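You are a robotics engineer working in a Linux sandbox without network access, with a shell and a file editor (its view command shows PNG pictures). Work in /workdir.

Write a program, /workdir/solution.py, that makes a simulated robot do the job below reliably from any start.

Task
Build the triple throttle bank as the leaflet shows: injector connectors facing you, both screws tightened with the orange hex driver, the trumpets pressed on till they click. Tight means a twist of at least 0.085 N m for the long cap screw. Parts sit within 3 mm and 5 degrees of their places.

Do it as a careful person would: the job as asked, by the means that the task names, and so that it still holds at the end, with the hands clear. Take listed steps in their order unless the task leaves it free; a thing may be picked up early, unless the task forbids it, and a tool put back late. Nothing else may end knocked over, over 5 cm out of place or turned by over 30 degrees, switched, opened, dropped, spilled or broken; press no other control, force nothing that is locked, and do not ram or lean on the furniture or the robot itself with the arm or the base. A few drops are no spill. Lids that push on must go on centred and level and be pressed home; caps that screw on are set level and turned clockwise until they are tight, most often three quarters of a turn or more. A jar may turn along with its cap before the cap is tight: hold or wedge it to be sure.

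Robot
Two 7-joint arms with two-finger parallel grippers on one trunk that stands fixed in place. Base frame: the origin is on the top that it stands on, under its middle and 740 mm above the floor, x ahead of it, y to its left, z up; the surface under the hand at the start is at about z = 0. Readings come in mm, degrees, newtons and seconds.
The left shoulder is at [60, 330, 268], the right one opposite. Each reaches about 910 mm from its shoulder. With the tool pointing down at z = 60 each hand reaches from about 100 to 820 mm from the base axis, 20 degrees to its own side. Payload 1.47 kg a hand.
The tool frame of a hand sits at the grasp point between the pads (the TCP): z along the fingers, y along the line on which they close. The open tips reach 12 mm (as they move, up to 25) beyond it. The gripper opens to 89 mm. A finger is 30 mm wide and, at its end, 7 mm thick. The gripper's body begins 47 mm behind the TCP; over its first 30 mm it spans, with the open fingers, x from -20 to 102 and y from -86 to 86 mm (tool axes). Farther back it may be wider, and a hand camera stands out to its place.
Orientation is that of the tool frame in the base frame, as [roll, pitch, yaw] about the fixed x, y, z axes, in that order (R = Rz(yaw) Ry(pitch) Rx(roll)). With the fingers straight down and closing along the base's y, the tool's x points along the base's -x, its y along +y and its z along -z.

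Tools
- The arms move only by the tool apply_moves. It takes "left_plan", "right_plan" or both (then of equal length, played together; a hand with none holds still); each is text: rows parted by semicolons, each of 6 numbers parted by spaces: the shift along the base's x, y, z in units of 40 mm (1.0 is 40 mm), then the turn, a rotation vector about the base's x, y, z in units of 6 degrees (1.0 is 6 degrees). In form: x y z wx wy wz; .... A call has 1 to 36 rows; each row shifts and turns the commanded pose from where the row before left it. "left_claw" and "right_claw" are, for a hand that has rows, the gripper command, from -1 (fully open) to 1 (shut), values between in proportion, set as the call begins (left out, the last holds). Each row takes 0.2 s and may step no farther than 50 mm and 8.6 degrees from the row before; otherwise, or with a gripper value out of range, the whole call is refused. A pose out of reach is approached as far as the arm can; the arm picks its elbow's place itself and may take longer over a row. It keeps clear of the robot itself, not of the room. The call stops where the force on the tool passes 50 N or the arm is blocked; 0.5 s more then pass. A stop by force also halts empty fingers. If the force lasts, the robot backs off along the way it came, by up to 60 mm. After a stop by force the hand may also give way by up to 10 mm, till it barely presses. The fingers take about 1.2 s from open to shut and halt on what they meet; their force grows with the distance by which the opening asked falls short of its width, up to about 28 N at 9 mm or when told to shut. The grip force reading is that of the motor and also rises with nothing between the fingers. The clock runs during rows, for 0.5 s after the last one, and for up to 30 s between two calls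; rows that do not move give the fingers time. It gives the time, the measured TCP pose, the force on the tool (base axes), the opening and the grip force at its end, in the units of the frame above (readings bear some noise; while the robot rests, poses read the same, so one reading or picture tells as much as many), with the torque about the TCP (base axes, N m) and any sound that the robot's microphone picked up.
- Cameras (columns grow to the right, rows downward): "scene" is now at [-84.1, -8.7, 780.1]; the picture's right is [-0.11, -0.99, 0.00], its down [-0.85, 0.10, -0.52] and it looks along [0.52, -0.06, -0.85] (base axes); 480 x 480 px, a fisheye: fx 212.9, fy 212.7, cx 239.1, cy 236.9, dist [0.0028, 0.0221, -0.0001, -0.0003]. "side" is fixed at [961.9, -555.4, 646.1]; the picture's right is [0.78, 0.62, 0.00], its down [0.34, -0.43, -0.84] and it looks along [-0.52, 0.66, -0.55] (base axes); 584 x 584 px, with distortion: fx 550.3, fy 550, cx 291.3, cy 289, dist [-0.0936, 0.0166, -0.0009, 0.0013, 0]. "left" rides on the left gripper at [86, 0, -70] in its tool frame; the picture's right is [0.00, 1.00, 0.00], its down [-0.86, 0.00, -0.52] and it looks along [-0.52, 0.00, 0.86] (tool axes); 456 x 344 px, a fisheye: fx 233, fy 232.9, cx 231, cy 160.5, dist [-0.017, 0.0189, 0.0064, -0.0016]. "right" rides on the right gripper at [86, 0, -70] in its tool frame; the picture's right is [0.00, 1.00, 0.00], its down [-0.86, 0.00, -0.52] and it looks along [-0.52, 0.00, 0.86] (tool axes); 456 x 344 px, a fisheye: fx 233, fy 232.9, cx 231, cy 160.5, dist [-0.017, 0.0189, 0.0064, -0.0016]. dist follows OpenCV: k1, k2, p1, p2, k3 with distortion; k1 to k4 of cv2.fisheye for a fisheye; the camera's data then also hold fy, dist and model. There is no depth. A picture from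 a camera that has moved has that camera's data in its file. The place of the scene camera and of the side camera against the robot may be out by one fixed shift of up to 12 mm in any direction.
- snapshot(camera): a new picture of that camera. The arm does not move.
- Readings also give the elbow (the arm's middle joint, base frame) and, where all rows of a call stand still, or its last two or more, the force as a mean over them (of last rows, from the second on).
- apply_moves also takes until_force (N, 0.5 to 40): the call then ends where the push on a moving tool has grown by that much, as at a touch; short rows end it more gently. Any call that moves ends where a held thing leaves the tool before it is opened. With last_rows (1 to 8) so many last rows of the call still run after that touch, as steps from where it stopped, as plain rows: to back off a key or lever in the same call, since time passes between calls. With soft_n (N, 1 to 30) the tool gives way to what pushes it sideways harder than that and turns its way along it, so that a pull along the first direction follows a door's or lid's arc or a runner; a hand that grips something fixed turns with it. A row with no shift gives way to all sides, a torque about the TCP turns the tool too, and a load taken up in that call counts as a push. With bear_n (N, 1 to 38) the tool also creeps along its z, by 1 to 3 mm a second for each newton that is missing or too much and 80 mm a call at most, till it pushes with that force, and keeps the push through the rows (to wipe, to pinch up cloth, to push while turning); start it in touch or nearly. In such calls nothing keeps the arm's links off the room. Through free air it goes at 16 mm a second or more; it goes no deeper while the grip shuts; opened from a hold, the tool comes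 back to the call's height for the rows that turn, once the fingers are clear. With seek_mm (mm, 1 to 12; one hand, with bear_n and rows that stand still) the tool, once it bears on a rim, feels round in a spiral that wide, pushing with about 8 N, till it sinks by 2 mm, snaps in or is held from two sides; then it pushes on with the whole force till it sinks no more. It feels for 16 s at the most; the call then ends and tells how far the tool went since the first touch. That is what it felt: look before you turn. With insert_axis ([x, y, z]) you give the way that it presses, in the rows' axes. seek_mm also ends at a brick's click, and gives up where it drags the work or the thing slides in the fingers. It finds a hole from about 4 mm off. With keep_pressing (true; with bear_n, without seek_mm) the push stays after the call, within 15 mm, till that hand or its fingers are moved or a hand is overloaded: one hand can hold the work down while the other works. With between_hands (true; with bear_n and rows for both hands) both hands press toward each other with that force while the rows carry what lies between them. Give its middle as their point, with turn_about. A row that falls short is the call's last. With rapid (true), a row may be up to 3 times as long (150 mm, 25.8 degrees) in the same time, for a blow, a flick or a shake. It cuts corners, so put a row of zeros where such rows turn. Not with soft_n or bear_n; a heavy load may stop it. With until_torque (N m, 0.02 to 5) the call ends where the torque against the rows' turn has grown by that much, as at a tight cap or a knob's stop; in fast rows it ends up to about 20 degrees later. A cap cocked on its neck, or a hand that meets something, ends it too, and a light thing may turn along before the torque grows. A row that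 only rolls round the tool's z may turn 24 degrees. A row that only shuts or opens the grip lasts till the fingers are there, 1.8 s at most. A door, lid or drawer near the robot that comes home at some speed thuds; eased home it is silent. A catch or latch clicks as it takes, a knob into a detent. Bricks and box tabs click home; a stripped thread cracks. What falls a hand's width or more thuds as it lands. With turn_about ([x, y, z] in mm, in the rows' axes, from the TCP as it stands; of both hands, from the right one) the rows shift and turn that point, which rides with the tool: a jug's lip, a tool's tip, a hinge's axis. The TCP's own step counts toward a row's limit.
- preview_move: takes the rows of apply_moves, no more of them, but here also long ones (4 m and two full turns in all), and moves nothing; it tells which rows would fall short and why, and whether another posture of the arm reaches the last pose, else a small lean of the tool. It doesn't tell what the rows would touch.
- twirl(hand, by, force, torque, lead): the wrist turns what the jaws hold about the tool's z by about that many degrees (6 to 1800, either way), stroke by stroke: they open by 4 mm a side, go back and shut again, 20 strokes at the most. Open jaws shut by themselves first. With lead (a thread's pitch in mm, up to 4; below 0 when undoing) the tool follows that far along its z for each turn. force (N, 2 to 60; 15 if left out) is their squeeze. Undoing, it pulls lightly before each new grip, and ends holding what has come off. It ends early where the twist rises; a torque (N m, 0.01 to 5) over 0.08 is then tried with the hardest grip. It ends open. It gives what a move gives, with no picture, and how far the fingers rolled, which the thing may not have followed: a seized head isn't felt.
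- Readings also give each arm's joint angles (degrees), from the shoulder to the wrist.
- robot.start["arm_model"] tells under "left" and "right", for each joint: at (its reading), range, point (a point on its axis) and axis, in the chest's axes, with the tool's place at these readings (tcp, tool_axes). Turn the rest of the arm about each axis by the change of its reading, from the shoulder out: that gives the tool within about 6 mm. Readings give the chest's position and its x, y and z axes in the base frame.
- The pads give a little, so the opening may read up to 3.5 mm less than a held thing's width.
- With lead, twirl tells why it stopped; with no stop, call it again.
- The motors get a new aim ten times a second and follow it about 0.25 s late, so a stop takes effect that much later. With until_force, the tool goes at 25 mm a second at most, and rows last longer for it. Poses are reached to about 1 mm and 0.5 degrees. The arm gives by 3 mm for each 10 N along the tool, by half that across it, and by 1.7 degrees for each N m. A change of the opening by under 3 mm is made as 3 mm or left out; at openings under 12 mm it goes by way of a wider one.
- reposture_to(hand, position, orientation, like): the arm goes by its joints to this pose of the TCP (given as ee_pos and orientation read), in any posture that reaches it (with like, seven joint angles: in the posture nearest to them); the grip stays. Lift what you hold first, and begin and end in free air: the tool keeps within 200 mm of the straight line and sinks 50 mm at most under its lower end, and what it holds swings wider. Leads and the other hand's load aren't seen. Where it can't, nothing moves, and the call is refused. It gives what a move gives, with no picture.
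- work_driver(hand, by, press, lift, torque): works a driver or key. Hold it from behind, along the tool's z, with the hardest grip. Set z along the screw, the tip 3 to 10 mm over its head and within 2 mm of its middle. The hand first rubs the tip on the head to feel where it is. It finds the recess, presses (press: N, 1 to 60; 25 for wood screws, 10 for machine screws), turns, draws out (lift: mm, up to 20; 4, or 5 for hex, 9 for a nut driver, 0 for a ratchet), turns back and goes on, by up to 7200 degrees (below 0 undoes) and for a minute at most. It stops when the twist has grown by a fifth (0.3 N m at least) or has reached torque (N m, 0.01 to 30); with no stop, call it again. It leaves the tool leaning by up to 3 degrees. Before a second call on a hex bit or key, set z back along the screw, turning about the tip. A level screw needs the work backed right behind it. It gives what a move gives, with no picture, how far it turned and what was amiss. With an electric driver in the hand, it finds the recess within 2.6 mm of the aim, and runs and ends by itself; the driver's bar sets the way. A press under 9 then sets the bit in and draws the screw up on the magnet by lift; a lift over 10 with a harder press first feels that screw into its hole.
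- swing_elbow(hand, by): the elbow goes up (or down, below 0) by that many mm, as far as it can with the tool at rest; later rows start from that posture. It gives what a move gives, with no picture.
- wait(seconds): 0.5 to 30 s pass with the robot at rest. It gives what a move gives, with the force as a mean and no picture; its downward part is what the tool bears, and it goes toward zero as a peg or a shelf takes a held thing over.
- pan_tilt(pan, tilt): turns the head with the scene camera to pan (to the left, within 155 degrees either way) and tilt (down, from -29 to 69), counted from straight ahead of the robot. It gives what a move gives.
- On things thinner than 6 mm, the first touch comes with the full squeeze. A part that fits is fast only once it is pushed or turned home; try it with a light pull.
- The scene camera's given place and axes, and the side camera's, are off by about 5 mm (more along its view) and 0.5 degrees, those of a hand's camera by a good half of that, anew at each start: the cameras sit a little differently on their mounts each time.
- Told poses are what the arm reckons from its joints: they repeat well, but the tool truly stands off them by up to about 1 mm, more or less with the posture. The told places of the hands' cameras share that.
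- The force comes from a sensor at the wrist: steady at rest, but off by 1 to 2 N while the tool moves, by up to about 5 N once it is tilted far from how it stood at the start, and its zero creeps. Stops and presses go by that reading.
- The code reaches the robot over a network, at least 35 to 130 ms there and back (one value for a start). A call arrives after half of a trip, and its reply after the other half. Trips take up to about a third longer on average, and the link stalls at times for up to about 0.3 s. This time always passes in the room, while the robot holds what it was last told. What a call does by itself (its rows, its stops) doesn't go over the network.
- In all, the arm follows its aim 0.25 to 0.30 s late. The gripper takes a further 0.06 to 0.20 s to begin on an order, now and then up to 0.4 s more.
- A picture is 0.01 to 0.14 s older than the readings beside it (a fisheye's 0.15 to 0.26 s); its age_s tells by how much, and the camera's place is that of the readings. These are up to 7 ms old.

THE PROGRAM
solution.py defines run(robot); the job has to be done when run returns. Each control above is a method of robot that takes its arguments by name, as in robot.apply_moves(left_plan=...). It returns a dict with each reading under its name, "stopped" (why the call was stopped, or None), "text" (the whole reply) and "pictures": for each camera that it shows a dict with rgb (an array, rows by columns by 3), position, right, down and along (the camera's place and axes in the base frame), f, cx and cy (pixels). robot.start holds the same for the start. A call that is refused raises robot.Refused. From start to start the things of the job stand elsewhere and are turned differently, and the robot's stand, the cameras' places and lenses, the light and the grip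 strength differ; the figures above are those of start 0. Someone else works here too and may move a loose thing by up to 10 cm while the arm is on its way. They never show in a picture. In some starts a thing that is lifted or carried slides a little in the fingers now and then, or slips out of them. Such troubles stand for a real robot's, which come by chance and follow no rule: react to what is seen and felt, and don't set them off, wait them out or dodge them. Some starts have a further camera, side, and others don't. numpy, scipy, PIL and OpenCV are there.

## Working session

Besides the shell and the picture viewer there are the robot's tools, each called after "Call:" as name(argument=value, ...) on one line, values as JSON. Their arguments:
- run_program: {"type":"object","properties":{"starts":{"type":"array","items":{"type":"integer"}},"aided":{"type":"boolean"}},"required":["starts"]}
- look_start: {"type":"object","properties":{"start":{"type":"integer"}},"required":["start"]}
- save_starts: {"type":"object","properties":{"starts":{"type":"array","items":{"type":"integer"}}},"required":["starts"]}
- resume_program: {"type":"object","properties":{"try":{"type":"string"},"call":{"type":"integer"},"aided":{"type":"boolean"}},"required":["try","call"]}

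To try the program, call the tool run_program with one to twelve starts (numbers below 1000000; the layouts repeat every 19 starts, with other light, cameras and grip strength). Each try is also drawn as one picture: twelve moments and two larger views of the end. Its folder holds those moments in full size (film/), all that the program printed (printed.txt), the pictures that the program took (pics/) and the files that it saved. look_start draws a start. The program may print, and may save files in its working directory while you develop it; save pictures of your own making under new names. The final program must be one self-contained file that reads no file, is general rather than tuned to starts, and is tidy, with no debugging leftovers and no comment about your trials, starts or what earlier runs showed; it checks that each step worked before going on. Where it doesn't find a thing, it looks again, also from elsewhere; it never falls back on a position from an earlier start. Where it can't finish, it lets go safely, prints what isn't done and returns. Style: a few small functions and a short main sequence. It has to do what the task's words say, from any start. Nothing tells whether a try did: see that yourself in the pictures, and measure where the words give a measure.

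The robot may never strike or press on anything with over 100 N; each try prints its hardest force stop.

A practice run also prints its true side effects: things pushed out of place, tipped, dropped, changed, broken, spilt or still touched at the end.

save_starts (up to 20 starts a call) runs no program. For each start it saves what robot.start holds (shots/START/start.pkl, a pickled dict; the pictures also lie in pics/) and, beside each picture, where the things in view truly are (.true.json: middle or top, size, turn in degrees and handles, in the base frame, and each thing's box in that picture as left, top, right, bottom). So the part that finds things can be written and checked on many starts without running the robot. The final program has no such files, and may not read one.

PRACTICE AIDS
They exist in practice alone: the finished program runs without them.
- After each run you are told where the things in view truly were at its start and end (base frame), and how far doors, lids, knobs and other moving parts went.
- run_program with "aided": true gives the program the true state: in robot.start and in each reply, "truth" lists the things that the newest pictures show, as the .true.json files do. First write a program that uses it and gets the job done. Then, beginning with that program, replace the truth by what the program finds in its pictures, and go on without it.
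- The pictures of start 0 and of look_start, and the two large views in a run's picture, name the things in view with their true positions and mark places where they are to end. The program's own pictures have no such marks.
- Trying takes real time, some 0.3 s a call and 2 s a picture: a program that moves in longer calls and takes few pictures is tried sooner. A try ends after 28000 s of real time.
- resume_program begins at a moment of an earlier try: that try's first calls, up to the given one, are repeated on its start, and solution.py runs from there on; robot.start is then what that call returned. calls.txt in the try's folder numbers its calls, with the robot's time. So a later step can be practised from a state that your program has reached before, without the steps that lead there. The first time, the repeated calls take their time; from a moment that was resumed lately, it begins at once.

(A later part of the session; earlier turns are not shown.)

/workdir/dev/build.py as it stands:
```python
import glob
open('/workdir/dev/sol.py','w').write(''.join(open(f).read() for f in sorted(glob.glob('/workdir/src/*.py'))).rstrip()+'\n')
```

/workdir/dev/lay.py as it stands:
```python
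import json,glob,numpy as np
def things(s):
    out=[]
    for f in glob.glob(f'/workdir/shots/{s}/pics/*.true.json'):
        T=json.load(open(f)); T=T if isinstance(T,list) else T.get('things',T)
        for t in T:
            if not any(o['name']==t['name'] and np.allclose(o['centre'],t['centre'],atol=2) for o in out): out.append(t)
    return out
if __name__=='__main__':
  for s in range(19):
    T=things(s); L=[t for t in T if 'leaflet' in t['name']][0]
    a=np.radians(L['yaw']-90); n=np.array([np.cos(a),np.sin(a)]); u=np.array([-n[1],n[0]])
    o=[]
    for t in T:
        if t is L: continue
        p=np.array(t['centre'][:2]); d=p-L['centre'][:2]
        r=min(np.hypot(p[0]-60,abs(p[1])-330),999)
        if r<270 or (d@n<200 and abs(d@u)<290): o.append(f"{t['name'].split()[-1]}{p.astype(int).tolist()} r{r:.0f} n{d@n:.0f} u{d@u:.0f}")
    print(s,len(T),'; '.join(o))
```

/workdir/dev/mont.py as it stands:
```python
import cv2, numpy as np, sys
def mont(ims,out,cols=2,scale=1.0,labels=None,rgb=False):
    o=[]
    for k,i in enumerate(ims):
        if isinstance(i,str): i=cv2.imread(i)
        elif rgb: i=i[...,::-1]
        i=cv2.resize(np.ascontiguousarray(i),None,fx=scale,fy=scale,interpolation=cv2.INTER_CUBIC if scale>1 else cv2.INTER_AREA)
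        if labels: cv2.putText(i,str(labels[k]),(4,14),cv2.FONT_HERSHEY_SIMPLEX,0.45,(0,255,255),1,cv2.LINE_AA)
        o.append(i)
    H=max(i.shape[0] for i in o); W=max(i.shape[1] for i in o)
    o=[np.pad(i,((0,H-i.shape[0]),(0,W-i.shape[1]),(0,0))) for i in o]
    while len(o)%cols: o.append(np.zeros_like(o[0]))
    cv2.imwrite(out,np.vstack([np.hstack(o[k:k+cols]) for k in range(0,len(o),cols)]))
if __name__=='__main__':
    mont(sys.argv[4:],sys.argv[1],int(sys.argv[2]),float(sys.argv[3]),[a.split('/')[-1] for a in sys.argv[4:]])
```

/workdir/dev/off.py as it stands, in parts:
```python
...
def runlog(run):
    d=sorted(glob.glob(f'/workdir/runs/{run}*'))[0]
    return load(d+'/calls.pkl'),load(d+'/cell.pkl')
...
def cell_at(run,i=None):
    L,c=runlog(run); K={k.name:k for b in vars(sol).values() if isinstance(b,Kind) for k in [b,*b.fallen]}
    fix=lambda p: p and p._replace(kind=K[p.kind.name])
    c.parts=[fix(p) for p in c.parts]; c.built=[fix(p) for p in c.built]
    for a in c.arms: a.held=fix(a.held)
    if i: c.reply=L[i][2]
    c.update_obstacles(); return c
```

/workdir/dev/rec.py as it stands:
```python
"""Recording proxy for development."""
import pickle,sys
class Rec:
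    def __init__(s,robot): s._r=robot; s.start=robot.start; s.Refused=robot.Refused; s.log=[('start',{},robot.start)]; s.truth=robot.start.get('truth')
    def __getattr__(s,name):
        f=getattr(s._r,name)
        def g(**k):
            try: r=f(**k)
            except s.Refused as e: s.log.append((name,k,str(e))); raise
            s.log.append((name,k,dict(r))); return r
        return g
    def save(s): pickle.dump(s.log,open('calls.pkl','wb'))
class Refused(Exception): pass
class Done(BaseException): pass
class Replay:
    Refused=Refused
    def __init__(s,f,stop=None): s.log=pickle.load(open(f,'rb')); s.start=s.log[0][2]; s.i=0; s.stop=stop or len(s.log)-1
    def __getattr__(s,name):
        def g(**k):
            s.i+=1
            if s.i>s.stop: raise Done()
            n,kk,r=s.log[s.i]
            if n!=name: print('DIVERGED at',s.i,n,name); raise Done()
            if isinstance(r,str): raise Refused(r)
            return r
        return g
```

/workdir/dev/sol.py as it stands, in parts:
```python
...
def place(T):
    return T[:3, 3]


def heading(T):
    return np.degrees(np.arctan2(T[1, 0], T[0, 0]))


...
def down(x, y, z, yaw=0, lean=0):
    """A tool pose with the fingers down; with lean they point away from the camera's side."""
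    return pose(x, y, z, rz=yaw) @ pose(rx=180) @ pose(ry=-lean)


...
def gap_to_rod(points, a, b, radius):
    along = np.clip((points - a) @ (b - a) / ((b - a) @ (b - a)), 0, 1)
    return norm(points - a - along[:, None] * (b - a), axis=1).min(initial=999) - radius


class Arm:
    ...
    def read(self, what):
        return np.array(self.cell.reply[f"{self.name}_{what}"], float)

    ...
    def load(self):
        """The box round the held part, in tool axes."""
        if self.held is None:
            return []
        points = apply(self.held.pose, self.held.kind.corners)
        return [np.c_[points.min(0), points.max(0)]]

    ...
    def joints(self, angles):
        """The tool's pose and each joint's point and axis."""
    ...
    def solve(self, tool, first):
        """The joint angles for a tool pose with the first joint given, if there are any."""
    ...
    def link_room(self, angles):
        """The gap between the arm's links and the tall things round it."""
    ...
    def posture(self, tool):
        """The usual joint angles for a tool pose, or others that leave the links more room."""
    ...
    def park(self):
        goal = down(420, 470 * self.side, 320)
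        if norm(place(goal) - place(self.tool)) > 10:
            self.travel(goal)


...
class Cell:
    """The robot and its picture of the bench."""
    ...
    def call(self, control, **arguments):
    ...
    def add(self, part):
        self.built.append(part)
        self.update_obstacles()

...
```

```bash
cd /workdir && ls start0 start0/pics shots | head -40; python3 - <<'E'
import json,glob
for f in sorted(glob.glob('/workdir/shots/0/**/*.true.json',recursive=True))[:1]:
    d=json.load(open(f)); print(f); print(json.dumps(d)[:1800])
E
```

```text
shots:
0
1
10
11
12
13
14
15
16
17
18
2
3
4
5
6
7
8
9

start0:
pics

start0/pics:
000_left.json
000_left.png
000_right.json
000_right.png
000_scene.json
000_scene.png
000_side.json
000_side.png
/workdir/shots/0/pics/000_left.true.json
{"time_s": 0.0, "things": [{"name": "seat seal", "centre": [520.0, -141.0, 6.0], "size": [25.0, 25.0, 12.0], "yaw": 170.0, "tilt": 0, "foot_top_z": [0.0, 12.0], "box": [62, 147, 72, 157]}, {"name": "rail injector", "centre": [486.0, -298.0, 34.0], "size": [20.0, 34.0, 68.0], "yaw": 125.0, "tilt": 0, "foot_top_z": [0.0, 68.0], "box": [10, 137, 28, 154]}, {"name": "seat seal", "centre": [526.0, -53.0, 6.0], "size": [25.0, 25.0, 12.0], "yaw": -125.0, "tilt": 0, "foot_top_z": [0.0, 12.0], "box": [88, 148, 99, 159]}, {"name": "rail injector", "centre": [448.0, -90.0, 34.0], "size": [20.0, 34.0, 68.0], "yaw": 101.0, "tilt": 0, "foot_top_z": [0.0, 68.0], "box": [56, 122, 75, 140]}, {"name": "seat seal", "centre": [607.0, -121.0, 6.0], "size": [25.0, 25.0, 12.0], "yaw": 161.0, "tilt": 0, "foot_top_z": [0.0, 12.0], "box": [77, 175, 87, 185]}, {"name": "rail injector", "centre": [300.0, -252.0, 34.0], "size": [20.0, 34.0, 68.0], "yaw": -69.0, "tilt": 0, "foot_top_z": [0.0, 68.0], "box": [-1, 68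, 24, 90]}, {"name": "rail spacer", "centre": [560.0, 48.0, 15.0], "size": [15.0, 14.0, 30.0], "yaw": -28.0, "tilt": 0, "foot_top_z": [0.0, 30.0], "box": [125, 162, 135, 174]}, {"name": "rail spacer", "centre": [385.0, -102.0, 15.0], "size": [15.0, 14.0, 30.0], "yaw": -65.0, "tilt": 0, "foot_top_z": [0.0, 30.0], "box": [55, 97, 69, 109]}, {"name": "fuel rail", "centre": [617.0, 83.0, 16.0], "size": [236.0, 44.0, 32.0], "yaw": 91.0, "tilt": 0, "foot_top_z": [0.0, 32.0], "box": [103, 175, 194, 193]}, {"name": "long cap screw", "centre": [490.0, 303.0, 30.0], "size": [10.0, 10.0, 51.0], "yaw": 90.0, "tilt": 0, "foot_top_z": [4.0, 55.0]}, {"name": "long cap screw", "centre": [490.0, 347.0, 30.0], "size": [10.0, 10.0, 51.0], "yaw": 90.0, "tilt": 0, "foot_top_z": [4.0, 55.0]}, {"name": "intake tr
```

View /workdir/start0/pics/000_side.png

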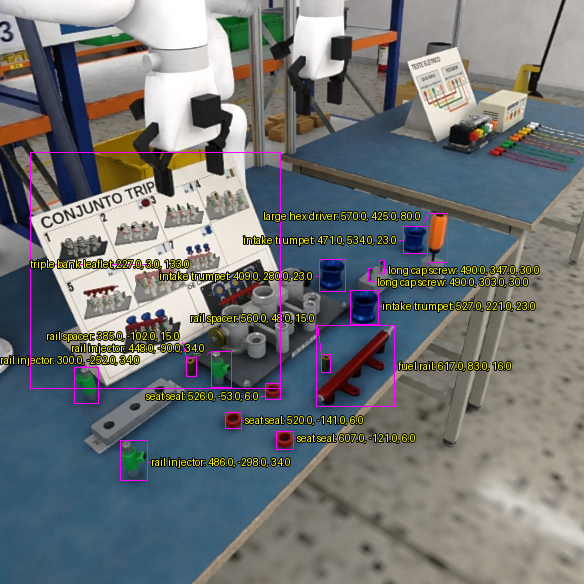

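```bash
cd /workdir/dev && sed -n 990,1020p ../runs/038_start10/trace.txt | cut -c1-220; python3 - <<'E'
from off import *
L,c=runlog('038_start10')
for i in range(505,535):
    if i<len(L) and 'right_joint angles' in L[i][2]: print(i,L[i][0],np.array(L[i][2]['right_joint angles']),L[i][2]['right_ee_pos'],L[i][2]['right_orientation'], np.array(L[i][1].get('like',[])))
E
```

```text
#534 758s apply r [396.6 -479.0 290.4 h177.3 t38.0] F [ 0.6 -1.3 -0.8] w 15.2  
> put_back right
  > resting_place right
  < resting_place spacer[500.0 -260.0 0.0 h0.0] s1.00
  REFUSED reposture_to {'hand': 'right', 'position': [500.34005141177283, -236.88988929921138, 109.90061446493787], 'orientation': [177.97131081146617, -52.18586371382137, -88.55514424954005], 'like': [30.0, 27.033390382
  ! put_back it found no way there; nothing moved
PRINT Trouble: it found no way there; nothing moved.
> recover 
  > put_back right
    > resting_place right
    < resting_place spacer[500.0 -260.0 0.0 h0.0] s1.00
    REFUSED reposture_to {'hand': 'right', 'position': [500.34005141177283, -236.88988929921138, 109.90061446493787], 'orientation': [177.97131081146617, -52.18586371382137, -88.55514424954005], 'like': [30.0, 27.0333903
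    ! put_back it found no way there; nothing moved
  ! recover it found no way there; nothing moved
PRINT Trouble: it found no way there; nothing moved.
KIND rail
> fetch  rail
  > sight right rail[592.7 -15.3 0.0 h-2.3] s0.68 0
    REFUSED reposture_to {'hand': 'right', 'position': [575.2946730948521, -25.565006007838882, 170.5000000001089], 'orientation': [180.0, 0.0, 30.595856515073], 'like': [30.0, 27.55784557887239, 0.7274987466206255, 89.4
    ! sight it found no way there; nothing moved
  ! fetch it found no way there; nothing moved
PRINT Trouble: it found no way there; nothing moved.
> recover 
  > put_back right
    > resting_place right
    < resting_place spacer[500.0 -260.0 0.0 h0.0] s1.00
    REFUSED reposture_to {'hand': 'right', 'position': [500.34005141177283, -236.88988929921138, 109.90061446493787], 'orientation': [177.97131081146617, -52.18586371382137, -88.55514424954005], 'like': [30.0, 27.0333903
    ! put_back it found no way there; nothing moved
  ! recover it found no way there; nothing moved
PRINT Trouble: it found no way there; nothing moved.
> recover 
506 apply_moves [ -1.1   7.  -21.1 145.6   4.8  27.9 156.6] [420.0, -481.5, 40.0] [-179.7, 0.0, 177.3] []
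507 apply_moves [ -1.4   9.7 -20.3 145.6   7.2  25.3 154.8] [420.2, -481.2, 25.8] [-179.7, 0.0, 177.3] []
508 apply_moves [ -1.4   9.7 -20.3 145.6   7.2  25.3 154.8] [420.2, -481.2, 25.8] [-179.7, 0.0, 177.3] []
509 apply_moves [ -0.9  -4.8 -22.  143.3  -3.2  41.1 162.3] [419.5, -481.8, 111.2] [-179.7, 0.1, 177.3] []
510 reposture_to [ 27.5 -20.2 -48.9 143.5 -19.5  51.5  15.3] [401.6, -472.5, 153.4] [179.9, -0.2, -22.5] [ 30.  -21.1 -51.2 143.3 -20.9  52.2  16.5]
511 wait [ 27.4 -20.2 -48.8 143.5 -19.5  51.5  15.4] [401.6, -472.5, 153.4] [179.9, -0.2, -22.6] []
513 apply_moves [ 27.4 -20.2 -48.8 143.5 -19.5  51.5  15.4] [401.6, -472.5, 153.4] [179.9, -0.2, -22.6] []
514 reposture_to [  13.5  -11.3  -67.   165.   -75.5  -19.4 -153.5] [397.2, -479.7, 114.2] [179.9, 37.9, 177.0] [  15.   -13.1  -68.1  166.3  -71.   -18.  -158.3]
515 wait [  13.5  -11.3  -66.9  165.   -75.4  -19.4 -153.5] [397.4, -479.8, 114.4] [179.9, 37.9, 176.9] []
517 apply_moves [   8.2   24.1  -56.4  164.7  -56.6  -52.4 -160.1] [396.9, -479.8, 52.7] [179.8, 37.9, 176.8] []
518 apply_moves [   8.4   23.7  -56.7  164.7  -56.9  -52.  -160.1] [397.1, -480.1, 53.5] [179.8, 37.9, 176.8] []
519 wait [   8.4   23.7  -56.7  164.7  -56.9  -52.  -160.1] [397.2, -480.1, 53.6] [179.8, 37.9, 176.8] []
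521 apply_moves [   4.7   32.7  -50.7  163.2  -52.1  -59.3 -161.6] [397.1, -479.6, 29.6] [179.8, 37.8, 177.3] []
522 apply_moves [   4.5   32.8  -50.7  163.   -52.3  -59.3 -161.6] [396.9, -480.9, 29.9] [179.8, 37.9, 177.3] []
523 apply_moves [   4.7   32.7  -50.7  163.2  -52.1  -59.3 -161.6] [397.0, -479.9, 29.7] [179.8, 37.8, 177.3] []
524 apply_moves [   4.9   32.4  -50.9  163.2  -52.3  -59.1 -161.6] [397.2, -479.4, 30.4] [179.8, 37.8, 177.3] []
525 wait [   4.9   32.4  -50.9  163.2  -52.3  -59.1 -161.6] [397.3, -479.5, 30.4] [179.8, 37.8, 177.3] []
527 apply_moves [   6.    29.   -53.3  163.9  -54.5  -56.4 -161.1] [396.1, -480.1, 39.9] [179.8, 37.8, 177.3] []
528 apply_moves [  13.8   -9.1  -67.5  165.4  -73.6  -21.9 -155.6] [396.0, -479.5, 110.4] [179.9, 38.0, 177.3] []
530 apply_moves [  -9.7  -14.1  -38.7  148.8 -128.6  -23.4  -91.6] [396.9, -479.8, 170.2] [179.9, 38.0, 177.3] []
532 apply_moves [ -22.8  -17.9  -20.8  139.6 -145.   -32.5  -67.4] [396.5, -479.8, 230.1] [179.9, 38.0, 177.3] []
534 apply_moves [ -28.1  -20.2  -12.9  130.6 -151.8  -41.8  -55.4] [396.4, -479.5, 290.4] [179.9, 38.0, 177.3] []
```

```bash
cd /workdir/dev && python3 - <<'E'
from off import *
import glob,os
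for d in sorted(glob.glob('/workdir/runs/03[4-8]*')):
    if not os.path.exists(d+'/calls.pkl'): continue
    L=load(d+'/calls.pkl')
    Q=np.array([l[2][h+'_joint angles'] for l in L for h in('left','right') if h+'_joint angles' in l[2]])
    print(d[-12:],Q.min(0),Q.max(0))
    del L
E
grep -n -B12 -m1 "REFUSED" ../runs/037_start4/trace.txt | cut -c1-200;  grep -n -B12 -m1 "REFUSED" ../runs/038_start4/trace.txt | cut -c1-420
```

```text
s/034_start1 [  20.6  -34.8  -47.9   87.2  -25.7   26.6 -138.6] [ 78.5  31.2  22.8 142.8  16.5  84.4 119.8]
/034_start11 [ -19.9  -66.8  -73.1   70.8  -35.8   24.7 -168.3] [ 74.3  55.7  44.  169.5  59.3  93.7 126.7]
s/034_start8 [  18.5  -33.8  -65.6   78.   -24.5   22.  -141.7] [ 83.5  42.5  29.8 159.   45.7  81.2 144.1]
s/034_start9 [   5.5  -54.   -62.4   82.1  -35.5   27.5 -160. ] [ 62.4  40.7  44.9 171.2  34.8  91.1 131.2]
s/035_start1 [   6.3  -58.5  -61.5   76.3  -27.3   26.5 -163.4] [ 78.5  41.3  45.7 168.2  55.5 107.7 135.8]
/035_start12 [   4.7  -59.8  -59.9   74.4  -33.5   26.7 -167.5] [ 81.1  57.6  46.3 169.7  43.8 102.3 135.4]
/035_start16 [ -19.7  -39.4  -64.5   78.6  -22.7   27.9 -162.7] [ 62.7  43.2  42.  168.6  46.1  98.2 135.3]
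s/035_start2 [  19.3  -31.6  -47.9   87.1  -23.3   28.9 -140.5] [ 80.   38.8  22.7 142.2   7.7  80.8 120.8]
s/035_start7 [  19.2  -53.5  -54.5   81.3  -40.8   25.2 -150.1] [ 78.2  43.7  23.2 169.7  37.8  81.9 120.2]
s/035_start8 [  -3.6  -33.8  -50.5   86.9  -24.5   22.5 -141.7] [ 83.5  36.5  27.2 159.    7.1  81.2 127.5]
s/036_start2 [ -21.6  -37.9  -60.5   77.7  -26.8   27.8 -162.7] [ 80.   38.6  45.9 172.7  27.7  82.8 120.2]
s/036_start7 [  21.1  -36.2  -53.7   85.1  -25.6   29.6 -150.1] [ 78.2  43.5  22.7 142.3  35.6  81.9 120.4]
s/036_start8 [  10.5  -43.4  -76.1   77.9  -25.3   22.4 -147.3] [ 83.5  42.   29.8 172.4  37.9  81.2 143.9]
s/036_start9 [   6.3  -52.5  -55.9   77.1  -35.4   28.  -166.5] [ 62.4  35.   46.2 171.3  28.   91.1 141.3]
/037_start10 [  -5.5  -47.1 -104.9   19.6 -146.5  -62.8 -159.7] [ 98.7  70.2  23.2 159.8  92.3 136.2 160.9]
s/037_start4 [  21.7  -38.   -77.5   41.5 -135.8  -47.3 -138.7] [ 65.1  50.4  23.5 154.5  43.7 114.5 160.7]
/038_start10 [ -28.1  -31.1  -68.9   71.2 -151.8  -59.3 -161.6] [ 59.6  60.7  32.8 165.4  74.  121.6 162.7]
s/038_start4 [ -19.4  -46.9  -70.3   21.4  -65.5   14.4 -151.9] [ 61.6  65.2  23.1 168.8  82.2 129.8 159.6]
2228-  < close_in fallen trumpet[398.4 449.6 0.0 h51.4] s0.85
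2229-  > take left fallen trumpet[398.4 449.6 0.0 h51.4] s0.85 [1.7 0.0 27.6 h-0.0 t38.0]
2230-    #1054 1478s apply l [399.7 450.5 28.2 h51.4 t38.1] F [-0.8  0.7  0.7] w 65.7 {'until_force': 8} 
2231-    #1055 1479s apply l [399.4 450.8 26.9 h51.5 t38.1] F [-0.9  0.6  0.8] w 65.7 {'until_force': 8} 
2232-    #1056 1482s apply l [399.7 451.0 27.7 h51.4 t38.1] F [-0.9  0.7  0.8] w 52.0 {'left_claw': 1.0} 
2233-    #1058 look TRUE trumpet [394.0, 443.0, 25.0] y-36.0 t87
2234-    = fit_part () fallen trumpet[398.4 449.6 0.0 h51.4] s0.85 -> fallen trumpet[398.0 448.9 0.0 h51.9] s1.00
2235-    #1059 1484s apply l [399.4 451.3 37.7 h51.5 t38.1] F [-0.8  0.6  0.1] w 52.0  
2236-    #1060 1486s apply l [398.9 451.1 107.2 h51.4 t38.1] F [-0.8  0.9  0. ] w 52.0  
2237-  > put_back left
2238-    > resting_place left
2239-    < resting_place trumpet[400.0 480.0 0.0 h15.0] s1.00
2240:    REFUSED reposture_to {'hand': 'left', 'position': [399.56936704230475, 481.5217955260524, 112.789638533917], 'orientation': [-179.0527843632478, -48.597460071738794, -75.5889804793214], 'like
2913-    #1572 2511s apply l [403.7 241.0 29.8 h30.2 t38.2] F [-0.4  0.5  0.7] w 42.4 {'until_force': 8} {'hardest press of base, trunk or arm so far': '61 N'}
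2914-    #1573 2512s apply l [403.4 239.7 30.0 h30.2 t38.2] F [-0.6  0.3  0.8] w 42.4 {'until_force': 8} {'hardest press of base, trunk or arm so far': '61 N'}
2915-    #1574 2514s apply l [403.5 239.9 30.1 h30.2 t38.2] F [-0.6  0.2  1.3] w 30.8 {'left_claw': 1.0} {'hardest press of base, trunk or arm so far': '61 N'}
2916-    #1576 look
2917-    = fit_part () fallen driver[400.4 239.0 -0.0 h30.0] s1.00 -> fallen driver[399.5 237.7 -0.0 h30.9] s0.87
2918-    #1577 2516s apply l [403.0 240.1 39.4 h30.2 t38.2] F [-0.5  0.4  0.1] w 30.8  {'hardest press of base, trunk or arm so far': '61 N'}
2919-    #1578 2518s apply l [402.7 240.4 109.5 h30.1 t38.2] F [-0.6  0.3  0.2] w 30.8  {'hardest press of base, trunk or arm so far': '61 N'}
2920-  > put_back left
2921-    > resting_place left
2922-    < resting_place driver[569.7 326.2 4.0 h91.4] s1.00
2923-    #1579 2520s repos l [403.0 240.9 199.6 h30.2 t38.2] F [-0.4  0.6  0.2] w 30.8  {'hardest press of base, trunk or arm so far': '61 N'}
2924-    #1580 2521s repos l [419.7 331.0 199.6 h0.2] F [ 0.3 -0.5  0.4] w 30.8  {'hardest press of base, trunk or arm so far': '61 N'}
2925:    REFUSED reposture_to {'hand': 'left', 'position': [553.1246864319455, 325.6914308868488, 193.55641811052914], 'orientation': [-178.96940743671797, -51.79457853360036, 0.5349478409834643], 'like': [15.0, -2.978984867837852, -10.110805673044155, 157.62632534100157, 12.515510570290303, -26.889785301074596, -8.223556782309942]} it found no way there; nothing moved
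```

```bash
cd /workdir/dev && grep -n "something outside\|blocked" ../runs/038_start4/trace.txt | cut -c1-330 | head; python3 - <<'E'
from off import *
import re
c=cell_at('038_start4'); L,_=runlog('038_start4')
print('leaflet',place(c.leaflet),heading(c.leaflet))
for i,l in enumerate(L):
    s=str(l[2].get('stopped'))
    if 'outside' in s or 'blocked' in s:
        a=c.arms[1]
        j=i-1
        while 'left_joint angles' not in L[j][2]: j-=1
        q0=np.array(L[j][2]['left_joint angles']); q=np.array(l[2]['left_joint angles'])
        print(i,l[0],q0,'->',q,'like',np.array(l[1].get('like',[])),l[2]['left_ee_pos'],l[2]['left_orientation'],'room',a.link_room(q0),a.link_room(q), a.link_room(np.array(l[1]['like'])) if 'like' in l[1] else '')
        print('  elbow',l[2]['left_elbow'])
E
```

```text
1838:    #970 1548s repos l [282.3 403.9 157.1 h-78.7 t14.6] F [-0.5 -0.5  0.1] w 48.8  {'stopped': 'stopped (left hand): the arm was blocked (upper arm on something outside); the commanded pose is now the measured one', 'the left upper arm leant on something, up to 57 N': '', 'hardest press of base, trunk or arm so far': '56 N'
1839:    ! put_back stopped (left hand): the arm was blocked (upper arm on something outside); the commanded pose is now the measured one
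1840:  ! fetch stopped (left hand): the arm was blocked (upper arm on something outside); the commanded pose is now the measured one
1841:PRINT Trouble: stopped (left hand): the arm was blocked (upper arm on something outside); the commanded pose is now the measured one.
1843:  #971 1549s apply l [280.1 405.3 163.6 h-78.8 t15.1] F [-0.5 -0.6  0.1] w 48.8  {'stopped': 'stopped in row 3 (left hand): the arm was blocked (upper arm on something outside); the commanded pose is now the measured one', 'the left upper arm leant on something, up to 59 N': '', 'hardest press of base, trunk or arm so far':
1847:    #972 1551s repos l [279.1 404.1 162.6 h-79.0 t14.1] F [-0.6 -0.5  0.1] w 48.8  {'stopped': 'stopped (left hand): the arm was blocked (upper arm on something outside); the commanded pose is now the measured one', 'the left upper arm leant on something, up to 54 N': '', 'hardest press of base, trunk or arm so far': '58 N'
1848:    ! put_back stopped (left hand): the arm was blocked (upper arm on something outside); the commanded pose is now the measured one
1849:  ! recover stopped (left hand): the arm was blocked (upper arm on something outside); the commanded pose is now the measured one
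1850:PRINT Trouble: stopped (left hand): the arm was blocked (upper arm on something outside); the commanded pose is now the measured one.
1852:  #973 1553s apply l [277.0 405.2 170.5 h-79.1 t14.6] F [-0.7 -0.5  0.3] w 48.8  {'stopped': 'stopped in row 3 (left hand): the arm was blocked (upper arm on something outside); the commanded pose is now the measured one', 'the left upper arm leant on something, up to 56 N': '', 'hardest press of base, trunk or arm so far':
leaflet [184. -20.   0.] -3.0000000000000004
970 reposture_to [ 30.  -36.7 -14.3 165.2 -45.1  74.5 -45.3] -> [ 11.8 -46.9 -16.9 165.3 -28.9  67.  -65.1] like [ -20.    36.3  -30.6   93.6   48.4  105.  -152.9] [282.2, 403.3, 157.5] [179.4, 14.6, -78.7] room 19.321395026571096 -24.82421170935457 17.78222454255652
  elbow [-113.0, 381.9, 504.9]
971 apply_moves [ 11.8 -46.9 -16.9 165.3 -28.9  67.  -65.1] -> [ 12.  -46.9 -16.5 164.1 -28.2  69.3 -65.5] like [] [280.0, 404.7, 164.0] [178.4, 15.0, -78.8] room -24.82421170935457 -25.143624845308224 
  elbow [-113.0, 381.9, 504.9]
972 reposture_to [ 12.  -46.9 -16.5 164.1 -28.2  69.3 -65.5] -> [ 11.6 -46.9 -16.9 164.1 -27.4  69.1 -66.7] like [ -20.    40.5  -30.2   94.3   49.9  101.9 -156.1] [279.0, 403.5, 163.0] [177.9, 13.9, -79.0] room -25.143624845308224 -25.040238053152535 17.78222454255652
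  elbow [-113.2, 380.8, 505.0]
973 apply_moves [ 11.6 -46.9 -16.9 164.1 -27.4  69.1 -66.7] -> [ 11.7 -46.9 -16.4 162.7 -26.7  71.4 -67.2] like [] [276.9, 404.6, 170.9] [177.0, 14.3, -79.1] room -25.040238053152535 -25.17940774153979 
  elbow [-113.2, 380.8, 505.0]
974 reposture_to [ 11.7 -46.9 -16.4 162.7 -26.7  71.4 -67.2] -> [ 11.1 -46.9 -16.5 162.5 -25.7  71.3 -68.6] like [ -20.    40.5  -30.2   94.3   49.9  101.9 -156.1] [276.7, 403.9, 171.0] [176.6, 13.2, -79.3] room -25.17940774153979 -25.695887822219007 17.78222454255652
  elbow [-113.0, 379.1, 505.1]
975 apply_moves [ 11.1 -46.9 -16.5 162.5 -25.7  71.3 -68.6] -> [ 11.2 -46.8 -15.9 160.5 -24.9  74.2 -69.1] like [] [275.1, 405.0, 182.3] [175.5, 13.6, -79.3] room -25.695887822219007 -25.043846045169147 
  elbow [-113.0, 379.1, 505.1]
976 reposture_to [ 11.2 -46.8 -15.9 160.5 -24.9  74.2 -69.1] -> [ 10.4 -46.8 -16.  160.5 -23.6  73.8 -70.9] like [ -20.    40.5  -30.2   94.3   49.9  101.9 -156.1] [274.9, 403.5, 181.4] [175.2, 12.2, -79.8] room -25.043846045169147 -26.243697428348824 17.78222454255652
  elbow [-113.0, 376.0, 504.9]
977 apply_moves [ 10.4 -46.8 -16.  160.5 -23.6  73.8 -70.9] -> [ 10.5 -46.7 -15.5 158.6 -22.9  76.7 -71.3] like [] [272.9, 404.7, 192.6] [174.2, 12.5, -79.7] room -26.243697428348824 -25.303866106351933 
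  elbow [-113.2, 375.9, 505.9]
978 reposture_to [ 10.5 -46.7 -15.5 158.6 -22.9  76.7 -71.3] -> [  9.1 -46.6 -15.4 158.4 -21.4  76.2 -73.3] like [ -20.    40.5  -30.2   94.3   49.9  101.9 -156.1] [273.6, 403.4, 193.0] [174.0, 10.8, -79.8] room -25.303866106351933 -27.356272072828403 17.78222454255652
  elbow [-114.2, 371.9, 506.2]Traceback (most recent call last):
  File "<stdin>", line 6, in <module>
AttributeError: 'str' object has no attribute 'get'
```

```bash
cd /workdir/dev && cat > t31.py <<'E'
from off import *
import glob,os,re
rows=[]
for run in sys.argv[1:]:
    c=cell_at(run); L,_=runlog(run); prev=None
    for i,l in enumerate(L):
        if l[0]=='reposture_to' and prev is not None:
            h=l[1]['hand']; a=c.arms[h=='left']
            q0=np.array(prev[h+'_joint angles']); ok=isinstance(l[2],dict); q=np.array(l[1]['like'])
            P=np.array([place(a.joints(x)[0]) for x in np.linspace(q0,q,25)])
            sink=min(P[0,2],P[-1,2])-P[:,2].min(); dev=-gap_to_rod(P[1:-1],P[0],P[-1]+1e-3,0)
            dev=max(gap_to_rod(p[None],P[0],P[-1]+1e-3,0) for p in P)
            dt=l[2]['clock']-prev['clock'] if ok else -1
            d=abs(q-q0)
            rows.append((run,i,sink,dev,dt,d.max(),d.argmax(),ok and str(l[2]['stopped'])[:30],q0,q))
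        if isinstance(l[2],dict) and 'clock' in l[2] and 'left_joint angles' in l[2]: prev=l[2]
    runlog.cache_clear()
seen=set()
for r in rows:
    if r[2]>35 or r[3]>150 or r[4]<0 or r[7]!='None':
        k=(r[0],round(r[2]/10),round(r[3]/20),r[7])
        if k in seen: continue
        seen.add(k); print(r[0],r[1],f'sink {r[2]:.0f} dev {r[3]:.0f} dt {r[4]:.1f} dq {r[5]:.0f} j{r[6]+1}',r[7],r[8].round().astype(int),r[9].round().astype(int))
print(len(rows))
E
python3 t31.py 037_start4 037_start10 038_start4 038_start10 036_start2 036_start9 | cut -c1-190 | head -70
```

```text
037_start4 1061 sink 2 dev 3 dt -1.0 dq 155 j7 False [ 29  35 -65 115  36  93  -4] [  15   27  -67  128   57   90 -159]
037_start4 1067 sink 0 dev 14 dt -1.0 dq 166 j7 False [ 37  21 -78 100  25 114   7] [  15   27  -67  128   57   90 -159]
037_start10 1230 sink 122 dev 123 dt 4.4 dq 117 j6 None [ 15  39 -83  98  67 106  47] [  0 -17 -11 155  28 -12 -27]
038_start4 929 sink 37 dev 46 dt 2.3 dq 68 j2 None [ 28 -30 -13 149  -8  61   5] [ 30  38 -72 104  37 118  -2]
038_start4 970 sink 0 dev 31 dt 1.7 dq 108 j7 stopped (left hand): the arm w [ 30 -37 -14 165 -45  74 -45] [ -20   36  -31   94   48  105 -153]
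038_start4 1581 sink 16 dev 37 dt -1.0 dq 86 j6 False [ 27 -22 -25 141 -10  59   9] [ 15  -3 -10 158  13 -27  -8]
038_start4 1583 sink 1 dev 41 dt -1.0 dq 97 j6 False [ 28 -25 -24 134 -11  70  10] [ 15  -3 -10 158  13 -27  -8]
038_start4 1585 sink 0 dev 51 dt -1.0 dq 107 j6 False [ 28 -25 -22 124 -10  80  10] [ 15  -3 -10 158  13 -27  -8]
038_start10 529 sink 0 dev 48 dt -1.0 dq 270 j7 False [  14   -9  -68  165  -74  -22 -156] [  0 -30 -23 171  45   2 115]
038_start10 531 sink 0 dev 185 dt -1.0 dq 235 j7 False [ -10  -14  -39  149 -129  -23  -92] [ 30  27   2 109 -43  82 143]
038_start10 533 sink 0 dev 218 dt -1.0 dq 211 j7 False [ -23  -18  -21  140 -145  -32  -67] [ 30  27   2 109 -43  82 143]
038_start10 535 sink 0 dev 244 dt -1.0 dq 199 j7 False [ -28  -20  -13  131 -152  -42  -55] [ 30  27   2 109 -43  82 143]
038_start10 537 sink 0 dev 295 dt -1.0 dq 151 j5 False [ -28  -20  -13  131 -152  -42  -55] [30 28  1 89  0 63  0]
1811
```

```bash
cd /workdir/dev && cat >> t31.py <<'E'
print('-----')
seen=set()
for r in rows:
    exp=1.2+r[5]/45
    if abs(r[9][6])>135 or r[9][5]>100 or r[9][5]<15 or r[4]>exp+0.5:
        k=(r[0],tuple((r[9]/6).round()),tuple((r[8]/20).round()))
        if k in seen: continue
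        seen.add(k); print(r[0][2:],r[1],f'dt {r[4]:.1f}/{exp:.1f}',str(r[7])[:5],*r[8].round().astype(int),'->',*r[9].round().astype(int))
E
python3 t31.py 037_start4 037_start10 038_start4 038_start10 036_start2 036_start9 | sed -n '/-----/,$p' | cut -c1-190 | head -90
```

```text
-----
7_start4 14 dt 2.5/1.9 None 29 -13 4 119 1 74 33 -> 30 -5 3 143 0 43 33
7_start4 36 dt 2.6/2.0 None 26 7 -39 98 5 76 -13 -> 30 14 -6 87 2 79 24
7_start4 39 dt 2.5/1.9 None 29 14 -5 87 1 78 24 -> 30 -13 4 119 1 74 33
7_start4 42 dt 3.6/2.0 None 28 -13 5 119 1 74 33 -> 32 24 24 107 -12 52 62
7_start4 57 dt 3.0/2.4 None 26 0 13 137 0 43 39 -> 30 -26 -41 120 -17 81 -6
7_start4 58 dt 8.1/2.3 None 30 -26 -41 120 -17 80 -6 -> 30 23 -8 100 4 57 -2
7_start4 87 dt 2.3/1.4 None 28 -31 -34 128 -17 79 1 -> 30 -26 -41 120 -17 81 -6
7_start4 88 dt 1.9/1.4 None 30 -25 -41 120 -17 81 -6 -> 30 -32 -35 128 -18 79 3
7_start4 95 dt 3.4/1.9 None 29 7 -42 98 5 76 -14 -> 30 -26 -41 120 -17 81 -6
7_start4 99 dt 3.1/1.9 None 32 8 -45 98 6 76 -14 -> 30 -26 -41 120 -17 81 -6
7_start4 103 dt 2.9/2.1 None 29 14 -5 87 1 78 24 -> 30 -26 -41 120 -17 81 -6
7_start4 111 dt 3.3/2.2 None 29 -13 5 119 1 74 33 -> 30 -26 -41 120 -17 81 -6
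7_start4 116 dt 2.2/1.7 None 29 -25 -41 120 -16 81 -6 -> 30 -11 -19 116 -4 74 13
7_start4 119 dt 3.4/1.7 None 30 -11 -19 116 -4 74 13 -> 30 -26 -41 120 -17 81 -6
7_start4 127 dt 4.0/2.5 None 30 20 16 80 -6 81 46 -> 30 -26 -41 120 -17 81 -6
7_start4 131 dt 3.5/2.5 None 31 20 16 80 -5 81 46 -> 30 -26 -41 120 -17 81 -6
7_start4 135 dt 3.6/2.9 None 44 43 -16 44 11 94 33 -> 30 -26 -41 120 -17 81 -6
7_start4 139 dt 4.6/2.9 None 30 43 14 45 -10 93 40 -> 30 -26 -41 120 -17 81 -6
7_start4 143 dt 2.3/1.8 None 31 0 -59 105 0 75 -28 -> 30 -26 -41 120 -17 81 -6
7_start4 203 dt 4.6/2.9 None 30 43 16 44 -11 94 41 -> 30 -26 -41 120 -17 81 -6
7_start4 235 dt 3.9/2.1 None 30 14 -7 87 2 78 23 -> 30 -26 -41 120 -17 81 -6
7_start4 267 dt 3.8/2.9 None 30 44 15 42 -10 95 40 -> 30 -26 -41 120 -17 81 -6
7_start4 268 dt 2.3/1.8 None 29 -25 -41 119 -16 81 -6 -> 30 0 -59 105 0 75 -29
7_start4 307 dt 3.8/2.0 None 28 -31 -34 128 -17 79 1 -> 30 5 -9 123 1 52 -1
7_start4 329 dt 4.0/4.9 None 30 5 -10 128 4 35 -9 -> 45 26 -60 109 21 70 155
7_start4 330 dt 1.3/1.6 None 45 27 -60 109 21 70 155 -> 30 24 -41 112 15 62 160
7_start4 770 dt 3.0/2.0 None 28 -31 -34 128 -17 79 2 -> 30 6 -5 123 1 51 -1
7_start4 773 dt 2.4/1.3 None 33 6 -8 123 1 52 0 -> 30 5 -7 124 1 51 -1
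7_start4 1044 dt 2.6/1.7 None 28 -31 -34 128 -17 79 2 -> 30 -34 -45 145 -26 63 22
7_start4 1061 dt -1.0/4.6 False 29 35 -65 115 36 93 -4 -> 15 27 -67 128 57 90 -159
7_start4 1063 dt -1.0/4.7 False 33 29 -71 112 31 100 0 -> 15 27 -67 128 57 90 -159
7_start4 1065 dt -1.0/4.8 False 36 24 -75 107 28 106 4 -> 15 27 -67 128 57 90 -159
7_start4 1067 dt -1.0/4.9 False 37 21 -78 100 25 114 7 -> 15 27 -67 128 57 90 -159
7_start10 42 dt 3.4/2.0 None 29 -13 5 119 1 74 33 -> 32 24 24 107 -12 52 62
7_start10 58 dt 8.0/1.9 None 29 -26 -40 120 -16 80 -6 -> 30 5 -20 124 2 51 -2
7_start10 88 dt 2.0/1.4 None 28 -31 -34 128 -17 79 2 -> 30 -26 -41 120 -17 81 -6
7_start10 104 dt 2.6/2.1 None 30 14 -6 87 1 79 24 -> 30 -26 -41 120 -17 81 -6
7_start10 112 dt 3.0/2.2 None 30 -13 4 119 1 74 33 -> 30 -26 -41 120 -17 81 -6
7_start10 120 dt 2.2/1.7 None 31 -11 -19 116 -4 74 13 -> 30 -26 -41 120 -17 81 -6
7_start10 128 dt 4.1/2.5 None 31 20 15 80 -6 81 46 -> 30 -26 -41 120 -17 81 -6
7_start10 136 dt 4.0/2.9 None 30 43 15 43 -10 94 40 -> 30 -26 -41 120 -17 81 -6
7_start10 160 dt 3.0/1.9 None 32 8 -45 98 6 76 -14 -> 30 -26 -41 120 -17 81 -6
7_start10 168 dt 2.7/2.1 None 30 14 -6 87 2 78 24 -> 30 -26 -41 120 -17 81 -6
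7_start10 200 dt 3.9/2.9 None 31 43 14 44 -10 94 40 -> 30 -26 -41 120 -17 81 -6
7_start10 224 dt 3.0/1.9 None 29 7 -42 98 5 76 -14 -> 30 -26 -41 120 -17 81 -6
7_start10 252 dt 2.3/1.7 None 30 -11 -19 116 -3 74 12 -> 30 -26 -41 120 -17 81 -6
7_start10 260 dt 3.8/2.5 None 30 20 16 80 -6 80 46 -> 30 -26 -41 120 -17 81 -6
7_start10 276 dt 2.7/1.8 None 31 0 -60 105 0 75 -28 -> 30 -26 -41 120 -17 81 -6
7_start10 313 dt 3.3/2.1 None 28 7 -41 98 5 76 -14 -> 30 14 -1 102 0 63 0
7_start10 331 dt 2.9/2.1 None 27 7 -40 98 5 76 -14 -> 30 18 1 106 0 56 -31
7_start10 349 dt 3.9/2.2 None 28 7 -41 98 5 76 -14 -> 30 18 3 106 -1 56 32
7_start10 356 dt 3.9/2.9 None 30 44 6 71 -10 89 -11 -> 30 -32 -35 128 -18 79 3
7_start10 367 dt 3.0/2.2 None 29 7 -42 98 5 76 -14 -> 30 17 2 106 -1 56 0
7_start10 374 dt 3.9/2.9 None 30 44 5 70 -8 89 -10 -> 30 -32 -35 128 -18 79 3
7_start10 403 dt 3.8/2.2 None 28 7 -41 99 5 76 -14 -> 30 18 3 106 -1 56 32
7_start10 406 dt 3.7/1.9 None 30 18 4 106 -1 56 32 -> 30 17 1 107 -1 56 0
7_start10 468 dt 2.8/1.7 None 29 14 -6 87 2 78 24 -> 30 17 2 106 -1 56 0
7_start10 475 dt 3.9/2.9 None 30 44 6 71 -9 89 -10 -> 30 -32 -35 128 -18 79 3
7_start10 548 dt 3.4/2.4 None 30 14 -6 87 1 78 24 -> 30 18 0 106 0 56 -31
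7_start10 602 dt 3.7/2.2 None 32 8 -45 98 6 76 -14 -> 30 18 1 106 0 56 -31
7_start10 628 dt 3.4/1.7 None 30 14 -6 87 2 78 24 -> 30 20 3 103 -1 57 32
7_start10 647 dt 4.7/4.9 None 30 45 6 70 -10 89 -11 -> 30 -3 -35 152 15 7 157
7_start10 676 dt 2.7/1.5 None 27 43 -42 88 16 96 -22 -> 30 40 -49 81 15 108 -24
7_start10 677 dt 4.3/4.1 None 28 38 -46 81 13 108 -22 -> 30 50 -82 105 73 122 -152
7_start10 678 dt 1.5/1.7 None 28 45 -78 105 70 118 -151 -> 15 36 -53 109 62 99 -152
7_start10 722 dt 2.0/1.4 None 30 -32 -35 129 -18 79 3 -> 30 -26 -41 120 -17 81 -6
7_start10 730 dt 2.9/1.7 None 29 7 -42 98 5 76 -14 -> 30 12 -46 118 11 54 -8
7_start10 734 dt 2.7/2.5 None 30 12 -46 118 11 54 -8 -> 15 62 -53 61 30 111 -27
7_start10 749 dt 4.3/4.0 None 14 62 -52 60 30 110 -26 -> 15 36 -53 110 63 98 -154
7_start10 1070 dt 3.9/4.5 None 29 22 2 96 -1 62 1 -> 30 31 1 95 0 54 -146
7_start10 1101 dt 4.4/5.1 None 30 22 2 96 -1 62 31 -> 30 31 1 95 0 54 -146
7_start10 1116 dt 1.8/1.4 None 29 30 2 94 -1 56 -147 -> 30 26 0 88 0 67 -147
7_start10 1142 dt 6.0/4.6 None 15 50 -45 74 16 103 -31 -> 30 58 -46 80 -3 86 124
7_start10 1189 dt 3.1/2.3 None 28 -31 -34 129 -17 79 2 -> 30 17 -65 117 18 57 -13
7_start10 1200 dt 3.0/2.3 None 28 -31 -34 128 -17 79 2 -> 30 17 -63 117 18 57 18
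7_start10 1211 dt 3.0/2.3 None 27 -31 -33 128 -16 79 1 -> 30 19 -66 116 20 58 -46
7_start10 1229 dt 2.5/1.9 None -1 33 -52 108 61 82 41 -> 15 42 -86 98 69 109 46
7_start10 1230 dt 4.4/3.8 None 15 39 -83 98 67 106 47 -> 0 -17 -11 155 28 -12 -27
7_start10 1231 dt 1.8/2.4 None -1 -17 -10 155 27 -12 -26 -> 30 21 -56 157 -25 -46 26
7_start10 1242 dt 1.8/2.4 None 29 8 -48 118 6 57 -4 -> 0 52 -29 65 16 106 -13
7_start10 1260 dt 6.2/4.5 None -3 51 -26 62 15 109 -12 -> 15 50 -23 79 -20 89 135
7_start10 1324 dt 2.9/2.0 None 28 -31 -34 128 -17 79 2 -> 30 4 -4 118 0 58 0
7_start10 1841 dt 3.8/4.5 None 30 -25 -34 148 -16 54 13 -> 30 41 -41 96 13 104 161
7_start10 1860 dt 2.3/1.9 None 30 42 -41 96 13 104 161 -> 30 31 -48 72 6 136 158
8_start4 29 dt 3.1/2.6 None 31 16 20 116 -8 49 55 -> 30 -26 -41 120 -17 81 -6
8_start4 36 dt 2.6/2.0 None 27 7 -40 98 5 76 -14 -> 30 14 -6 87 2 79 24
8_start4 58 dt 6.4/2.3 None 30 -25 -41 120 -16 81 -6 -> 30 23 -8 100 4 57 -2
8_start4 78 dt 0.9/1.2 None 46 45 -32 92 -31 94 134 -> 45 46 -31 92 -31 94 135
8_start4 115 dt 4.7/4.6 None 30 -1 -24 140 0 41 4 -> 30 3 -37 137 2 41 155
```

```bash
cd /workdir && cat > dev/e2.py <<'E'
"""Which leaned postures does reposture_to take?"""
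import sol, numpy as np, pickle
from sol import *
def go(robot,arm,T,q):
    c=arm.cell; c.call('wait',seconds=0.5); t0=c.reply['clock']; q0=arm.read('joint angles')
    ang=Rotation.from_matrix(T[:3,:3]).as_euler('xyz',degrees=True)
    try: s=c.call('reposture_to',hand=arm.name,position=place(T).tolist(),orientation=ang.tolist(),like=q.tolist())
    except Trouble as e: return (q0,q,None,-1,str(e))
    return (q0,q,arm.read('joint angles'),c.reply['clock']-t0,s)
def run(robot):
    cell=Cell(robot); out=[]; rng=np.random.default_rng(1)
    for a in cell.arms[::-1]: a.park()
    for arm in cell.arms:
        home=down(450,380*arm.side,260); qh=arm.posture(home); n=0
        while n<110:
            T=down(rng.uniform(400,560),arm.side*rng.uniform(280,500),rng.uniform(200,230),rng.uniform(-180,180),rng.choice([-52,-52,38]))
            q=arm.solve(T,rng.choice([-20,0,15,30,30,45,60]))
            if q is None or arm.link_room(q)<10: continue
            n+=1; r=go(robot,arm,T,q); out.append((arm.name,'to',T,*r))
            if r[2] is not None:
                r=go(robot,arm,home,qh); out.append((arm.name,'back',T,*r))
                if r[2] is None: break
        arm.park()
    pickle.dump(out,open('e2.pkl','wb')); print(len(out))
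E
cat > solution.py <<'E'
import sys; sys.path.insert(0,'/workdir/dev')
from e2 import run
E
```

```text
(no output)
```

Call:
run_program(starts=[4], aided=true)

```text
start 4: the program ran to its end; ended at 1796 s after 884 calls; force stops 0; side effects: none; picture: runs/040_start4/film.png
truly, at the start (base frame, mm): seat seal middle [599.0, -99.0, 6.0], turned 42.0 degrees; rail injector middle [447.0, -211.0, 34.0], turned 135.0 degrees; seat seal middle [575.0, -480.0, 6.0], turned 2.0 degrees; rail injector middle [333.0, -167.0, 34.0], turned 47.0 degrees; seat seal middle [566.0, -172.0, 6.0], turned -50.0 degrees; rail injector middle [476.0, -459.0, 34.0], turned 70.0 degrees; rail spacer middle [542.0, -32.0, 15.0], turned -157.0 degrees; rail spacer middle [526.0, -317.0, 15.0], turned -35.0 degrees; fuel rail middle [574.0, 114.0, 16.0], turned 88.0 degrees; long cap screw middle [490.0, 203.0, 30.0], turned 90.0 degrees; long cap screw middle [490.0, 247.0, 30.0], turned 90.0 degrees; intake trumpet middle [372.0, 252.0, 23.0], turned -99.0 degrees; intake trumpet middle [563.0, 434.0, 23.0], turned -134.0 degrees; intake trumpet middle [424.0, 331.0, 23.0], turned -167.0 degrees; triple bank leaflet middle [185.0, -23.0, 133.0], turned 88.0 degrees; large hex driver middle [570.0, 325.0, 80.0], turned 90.0 degrees
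truly, at the end (base frame, mm): seat seal middle [599.0, -99.0, 6.0], turned 42.0 degrees; rail injector middle [447.0, -211.0, 34.0], turned 135.0 degrees; seat seal middle [575.0, -480.0, 6.0], turned 2.0 degrees; rail injector middle [333.0, -167.0, 34.0], turned 47.0 degrees; seat seal middle [566.0, -172.0, 6.0], turned -50.0 degrees; rail injector middle [476.0, -459.0, 34.0], turned 70.0 degrees; rail spacer middle [542.0, -32.0, 15.0], turned -157.0 degrees; rail spacer middle [526.0, -317.0, 15.0], turned -35.0 degrees; fuel rail middle [574.0, 114.0, 16.0], turned 88.0 degrees; long cap screw middle [490.0, 203.0, 30.0], turned 90.0 degrees; long cap screw middle [490.0, 247.0, 30.0], turned 90.0 degrees; intake trumpet middle [372.0, 252.0, 23.0], turned -99.0 degrees; intake trumpet middle [563.0, 434.0, 23.0], turned -134.0 degrees; intake trumpet middle [424.0, 331.0, 23.0], turned -167.0 degrees; large hex driver middle [570.0, 325.0, 80.0], turned 90.0 degrees
440
```

```bash
cd /workdir/dev && cat > t32.py <<'E'
from off import *
O=load(glob.glob('/workdir/runs/040*/e2.pkl')[0]); c=cell_at('038_start4')
print(len(O),'refused',sum(o[5] is None for o in O),'stopped',sum(o[5] is not None and o[7] is not None for o in O))
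X=[];Y=[];K=[]
for o in O:
    h,way,T,q0,q,q1,dt,s=o; a=c.arms[h=='left']
    if q1 is None: print('REF',h,way,*q0.round().astype(int),'->',*q.round().astype(int)); continue
    P=np.array([place(a.joints(x)[0]) for x in np.linspace(q0,q,25)])
    X.append(np.r_[abs(q-q0),norm(np.diff(P,axis=0),axis=1).sum()]); Y.append(dt); K.append((o,min(P[0,2],P[-1,2])-P[:,2].min(),max(gap_to_rod(p[None],P[0],P[-1]+1e-3,0) for p in P)))
X=np.array(X);Y=np.array(Y)
r=(Y-0.9)/np.maximum(X[:,:7].max(1),15); print('ratio pct',np.percentile(r*100,[0,10,50,90,95,99,100]))
miss=[abs(k[0][5]-k[0][4]).max() for k in K]; print('miss',np.percentile(miss,[50,90,99,100]))
for k,rr,m in zip(K,r,miss):
    o=k[0]
    if rr>np.median(r)*1.35 or m>12: print(o[0][0],o[1],f'r{rr*100:.1f} dt{o[6]:.1f} miss{m:.0f} sink{k[1]:.0f} dev{k[2]:.0f}',*o[3].round().astype(int),'->',*o[4].round().astype(int),'=',*(o[5].round().astype(int) if m>12 else ''))
E
python3 t32.py | head -50
```

```text
440 refused 0 stopped 0
ratio pct [1.6 1.8 1.9 2.  2.  2.1 2.3]
miss [ 2.   3.7  9.7 13.5]
r to r1.9 dt3.4 miss13 sink0 dev14 27 -18 -31 128 -10 69 2 -> 15 -2 14 132 -50 77 132 = 28 -2 1 132 -51 77 132
l to r1.9 dt2.0 miss13 sink0 dev14 30 -19 -33 128 -11 69 2 -> 45 2 -48 125 -37 70 -56 = 32 2 -35 124 -38 71 -56
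```

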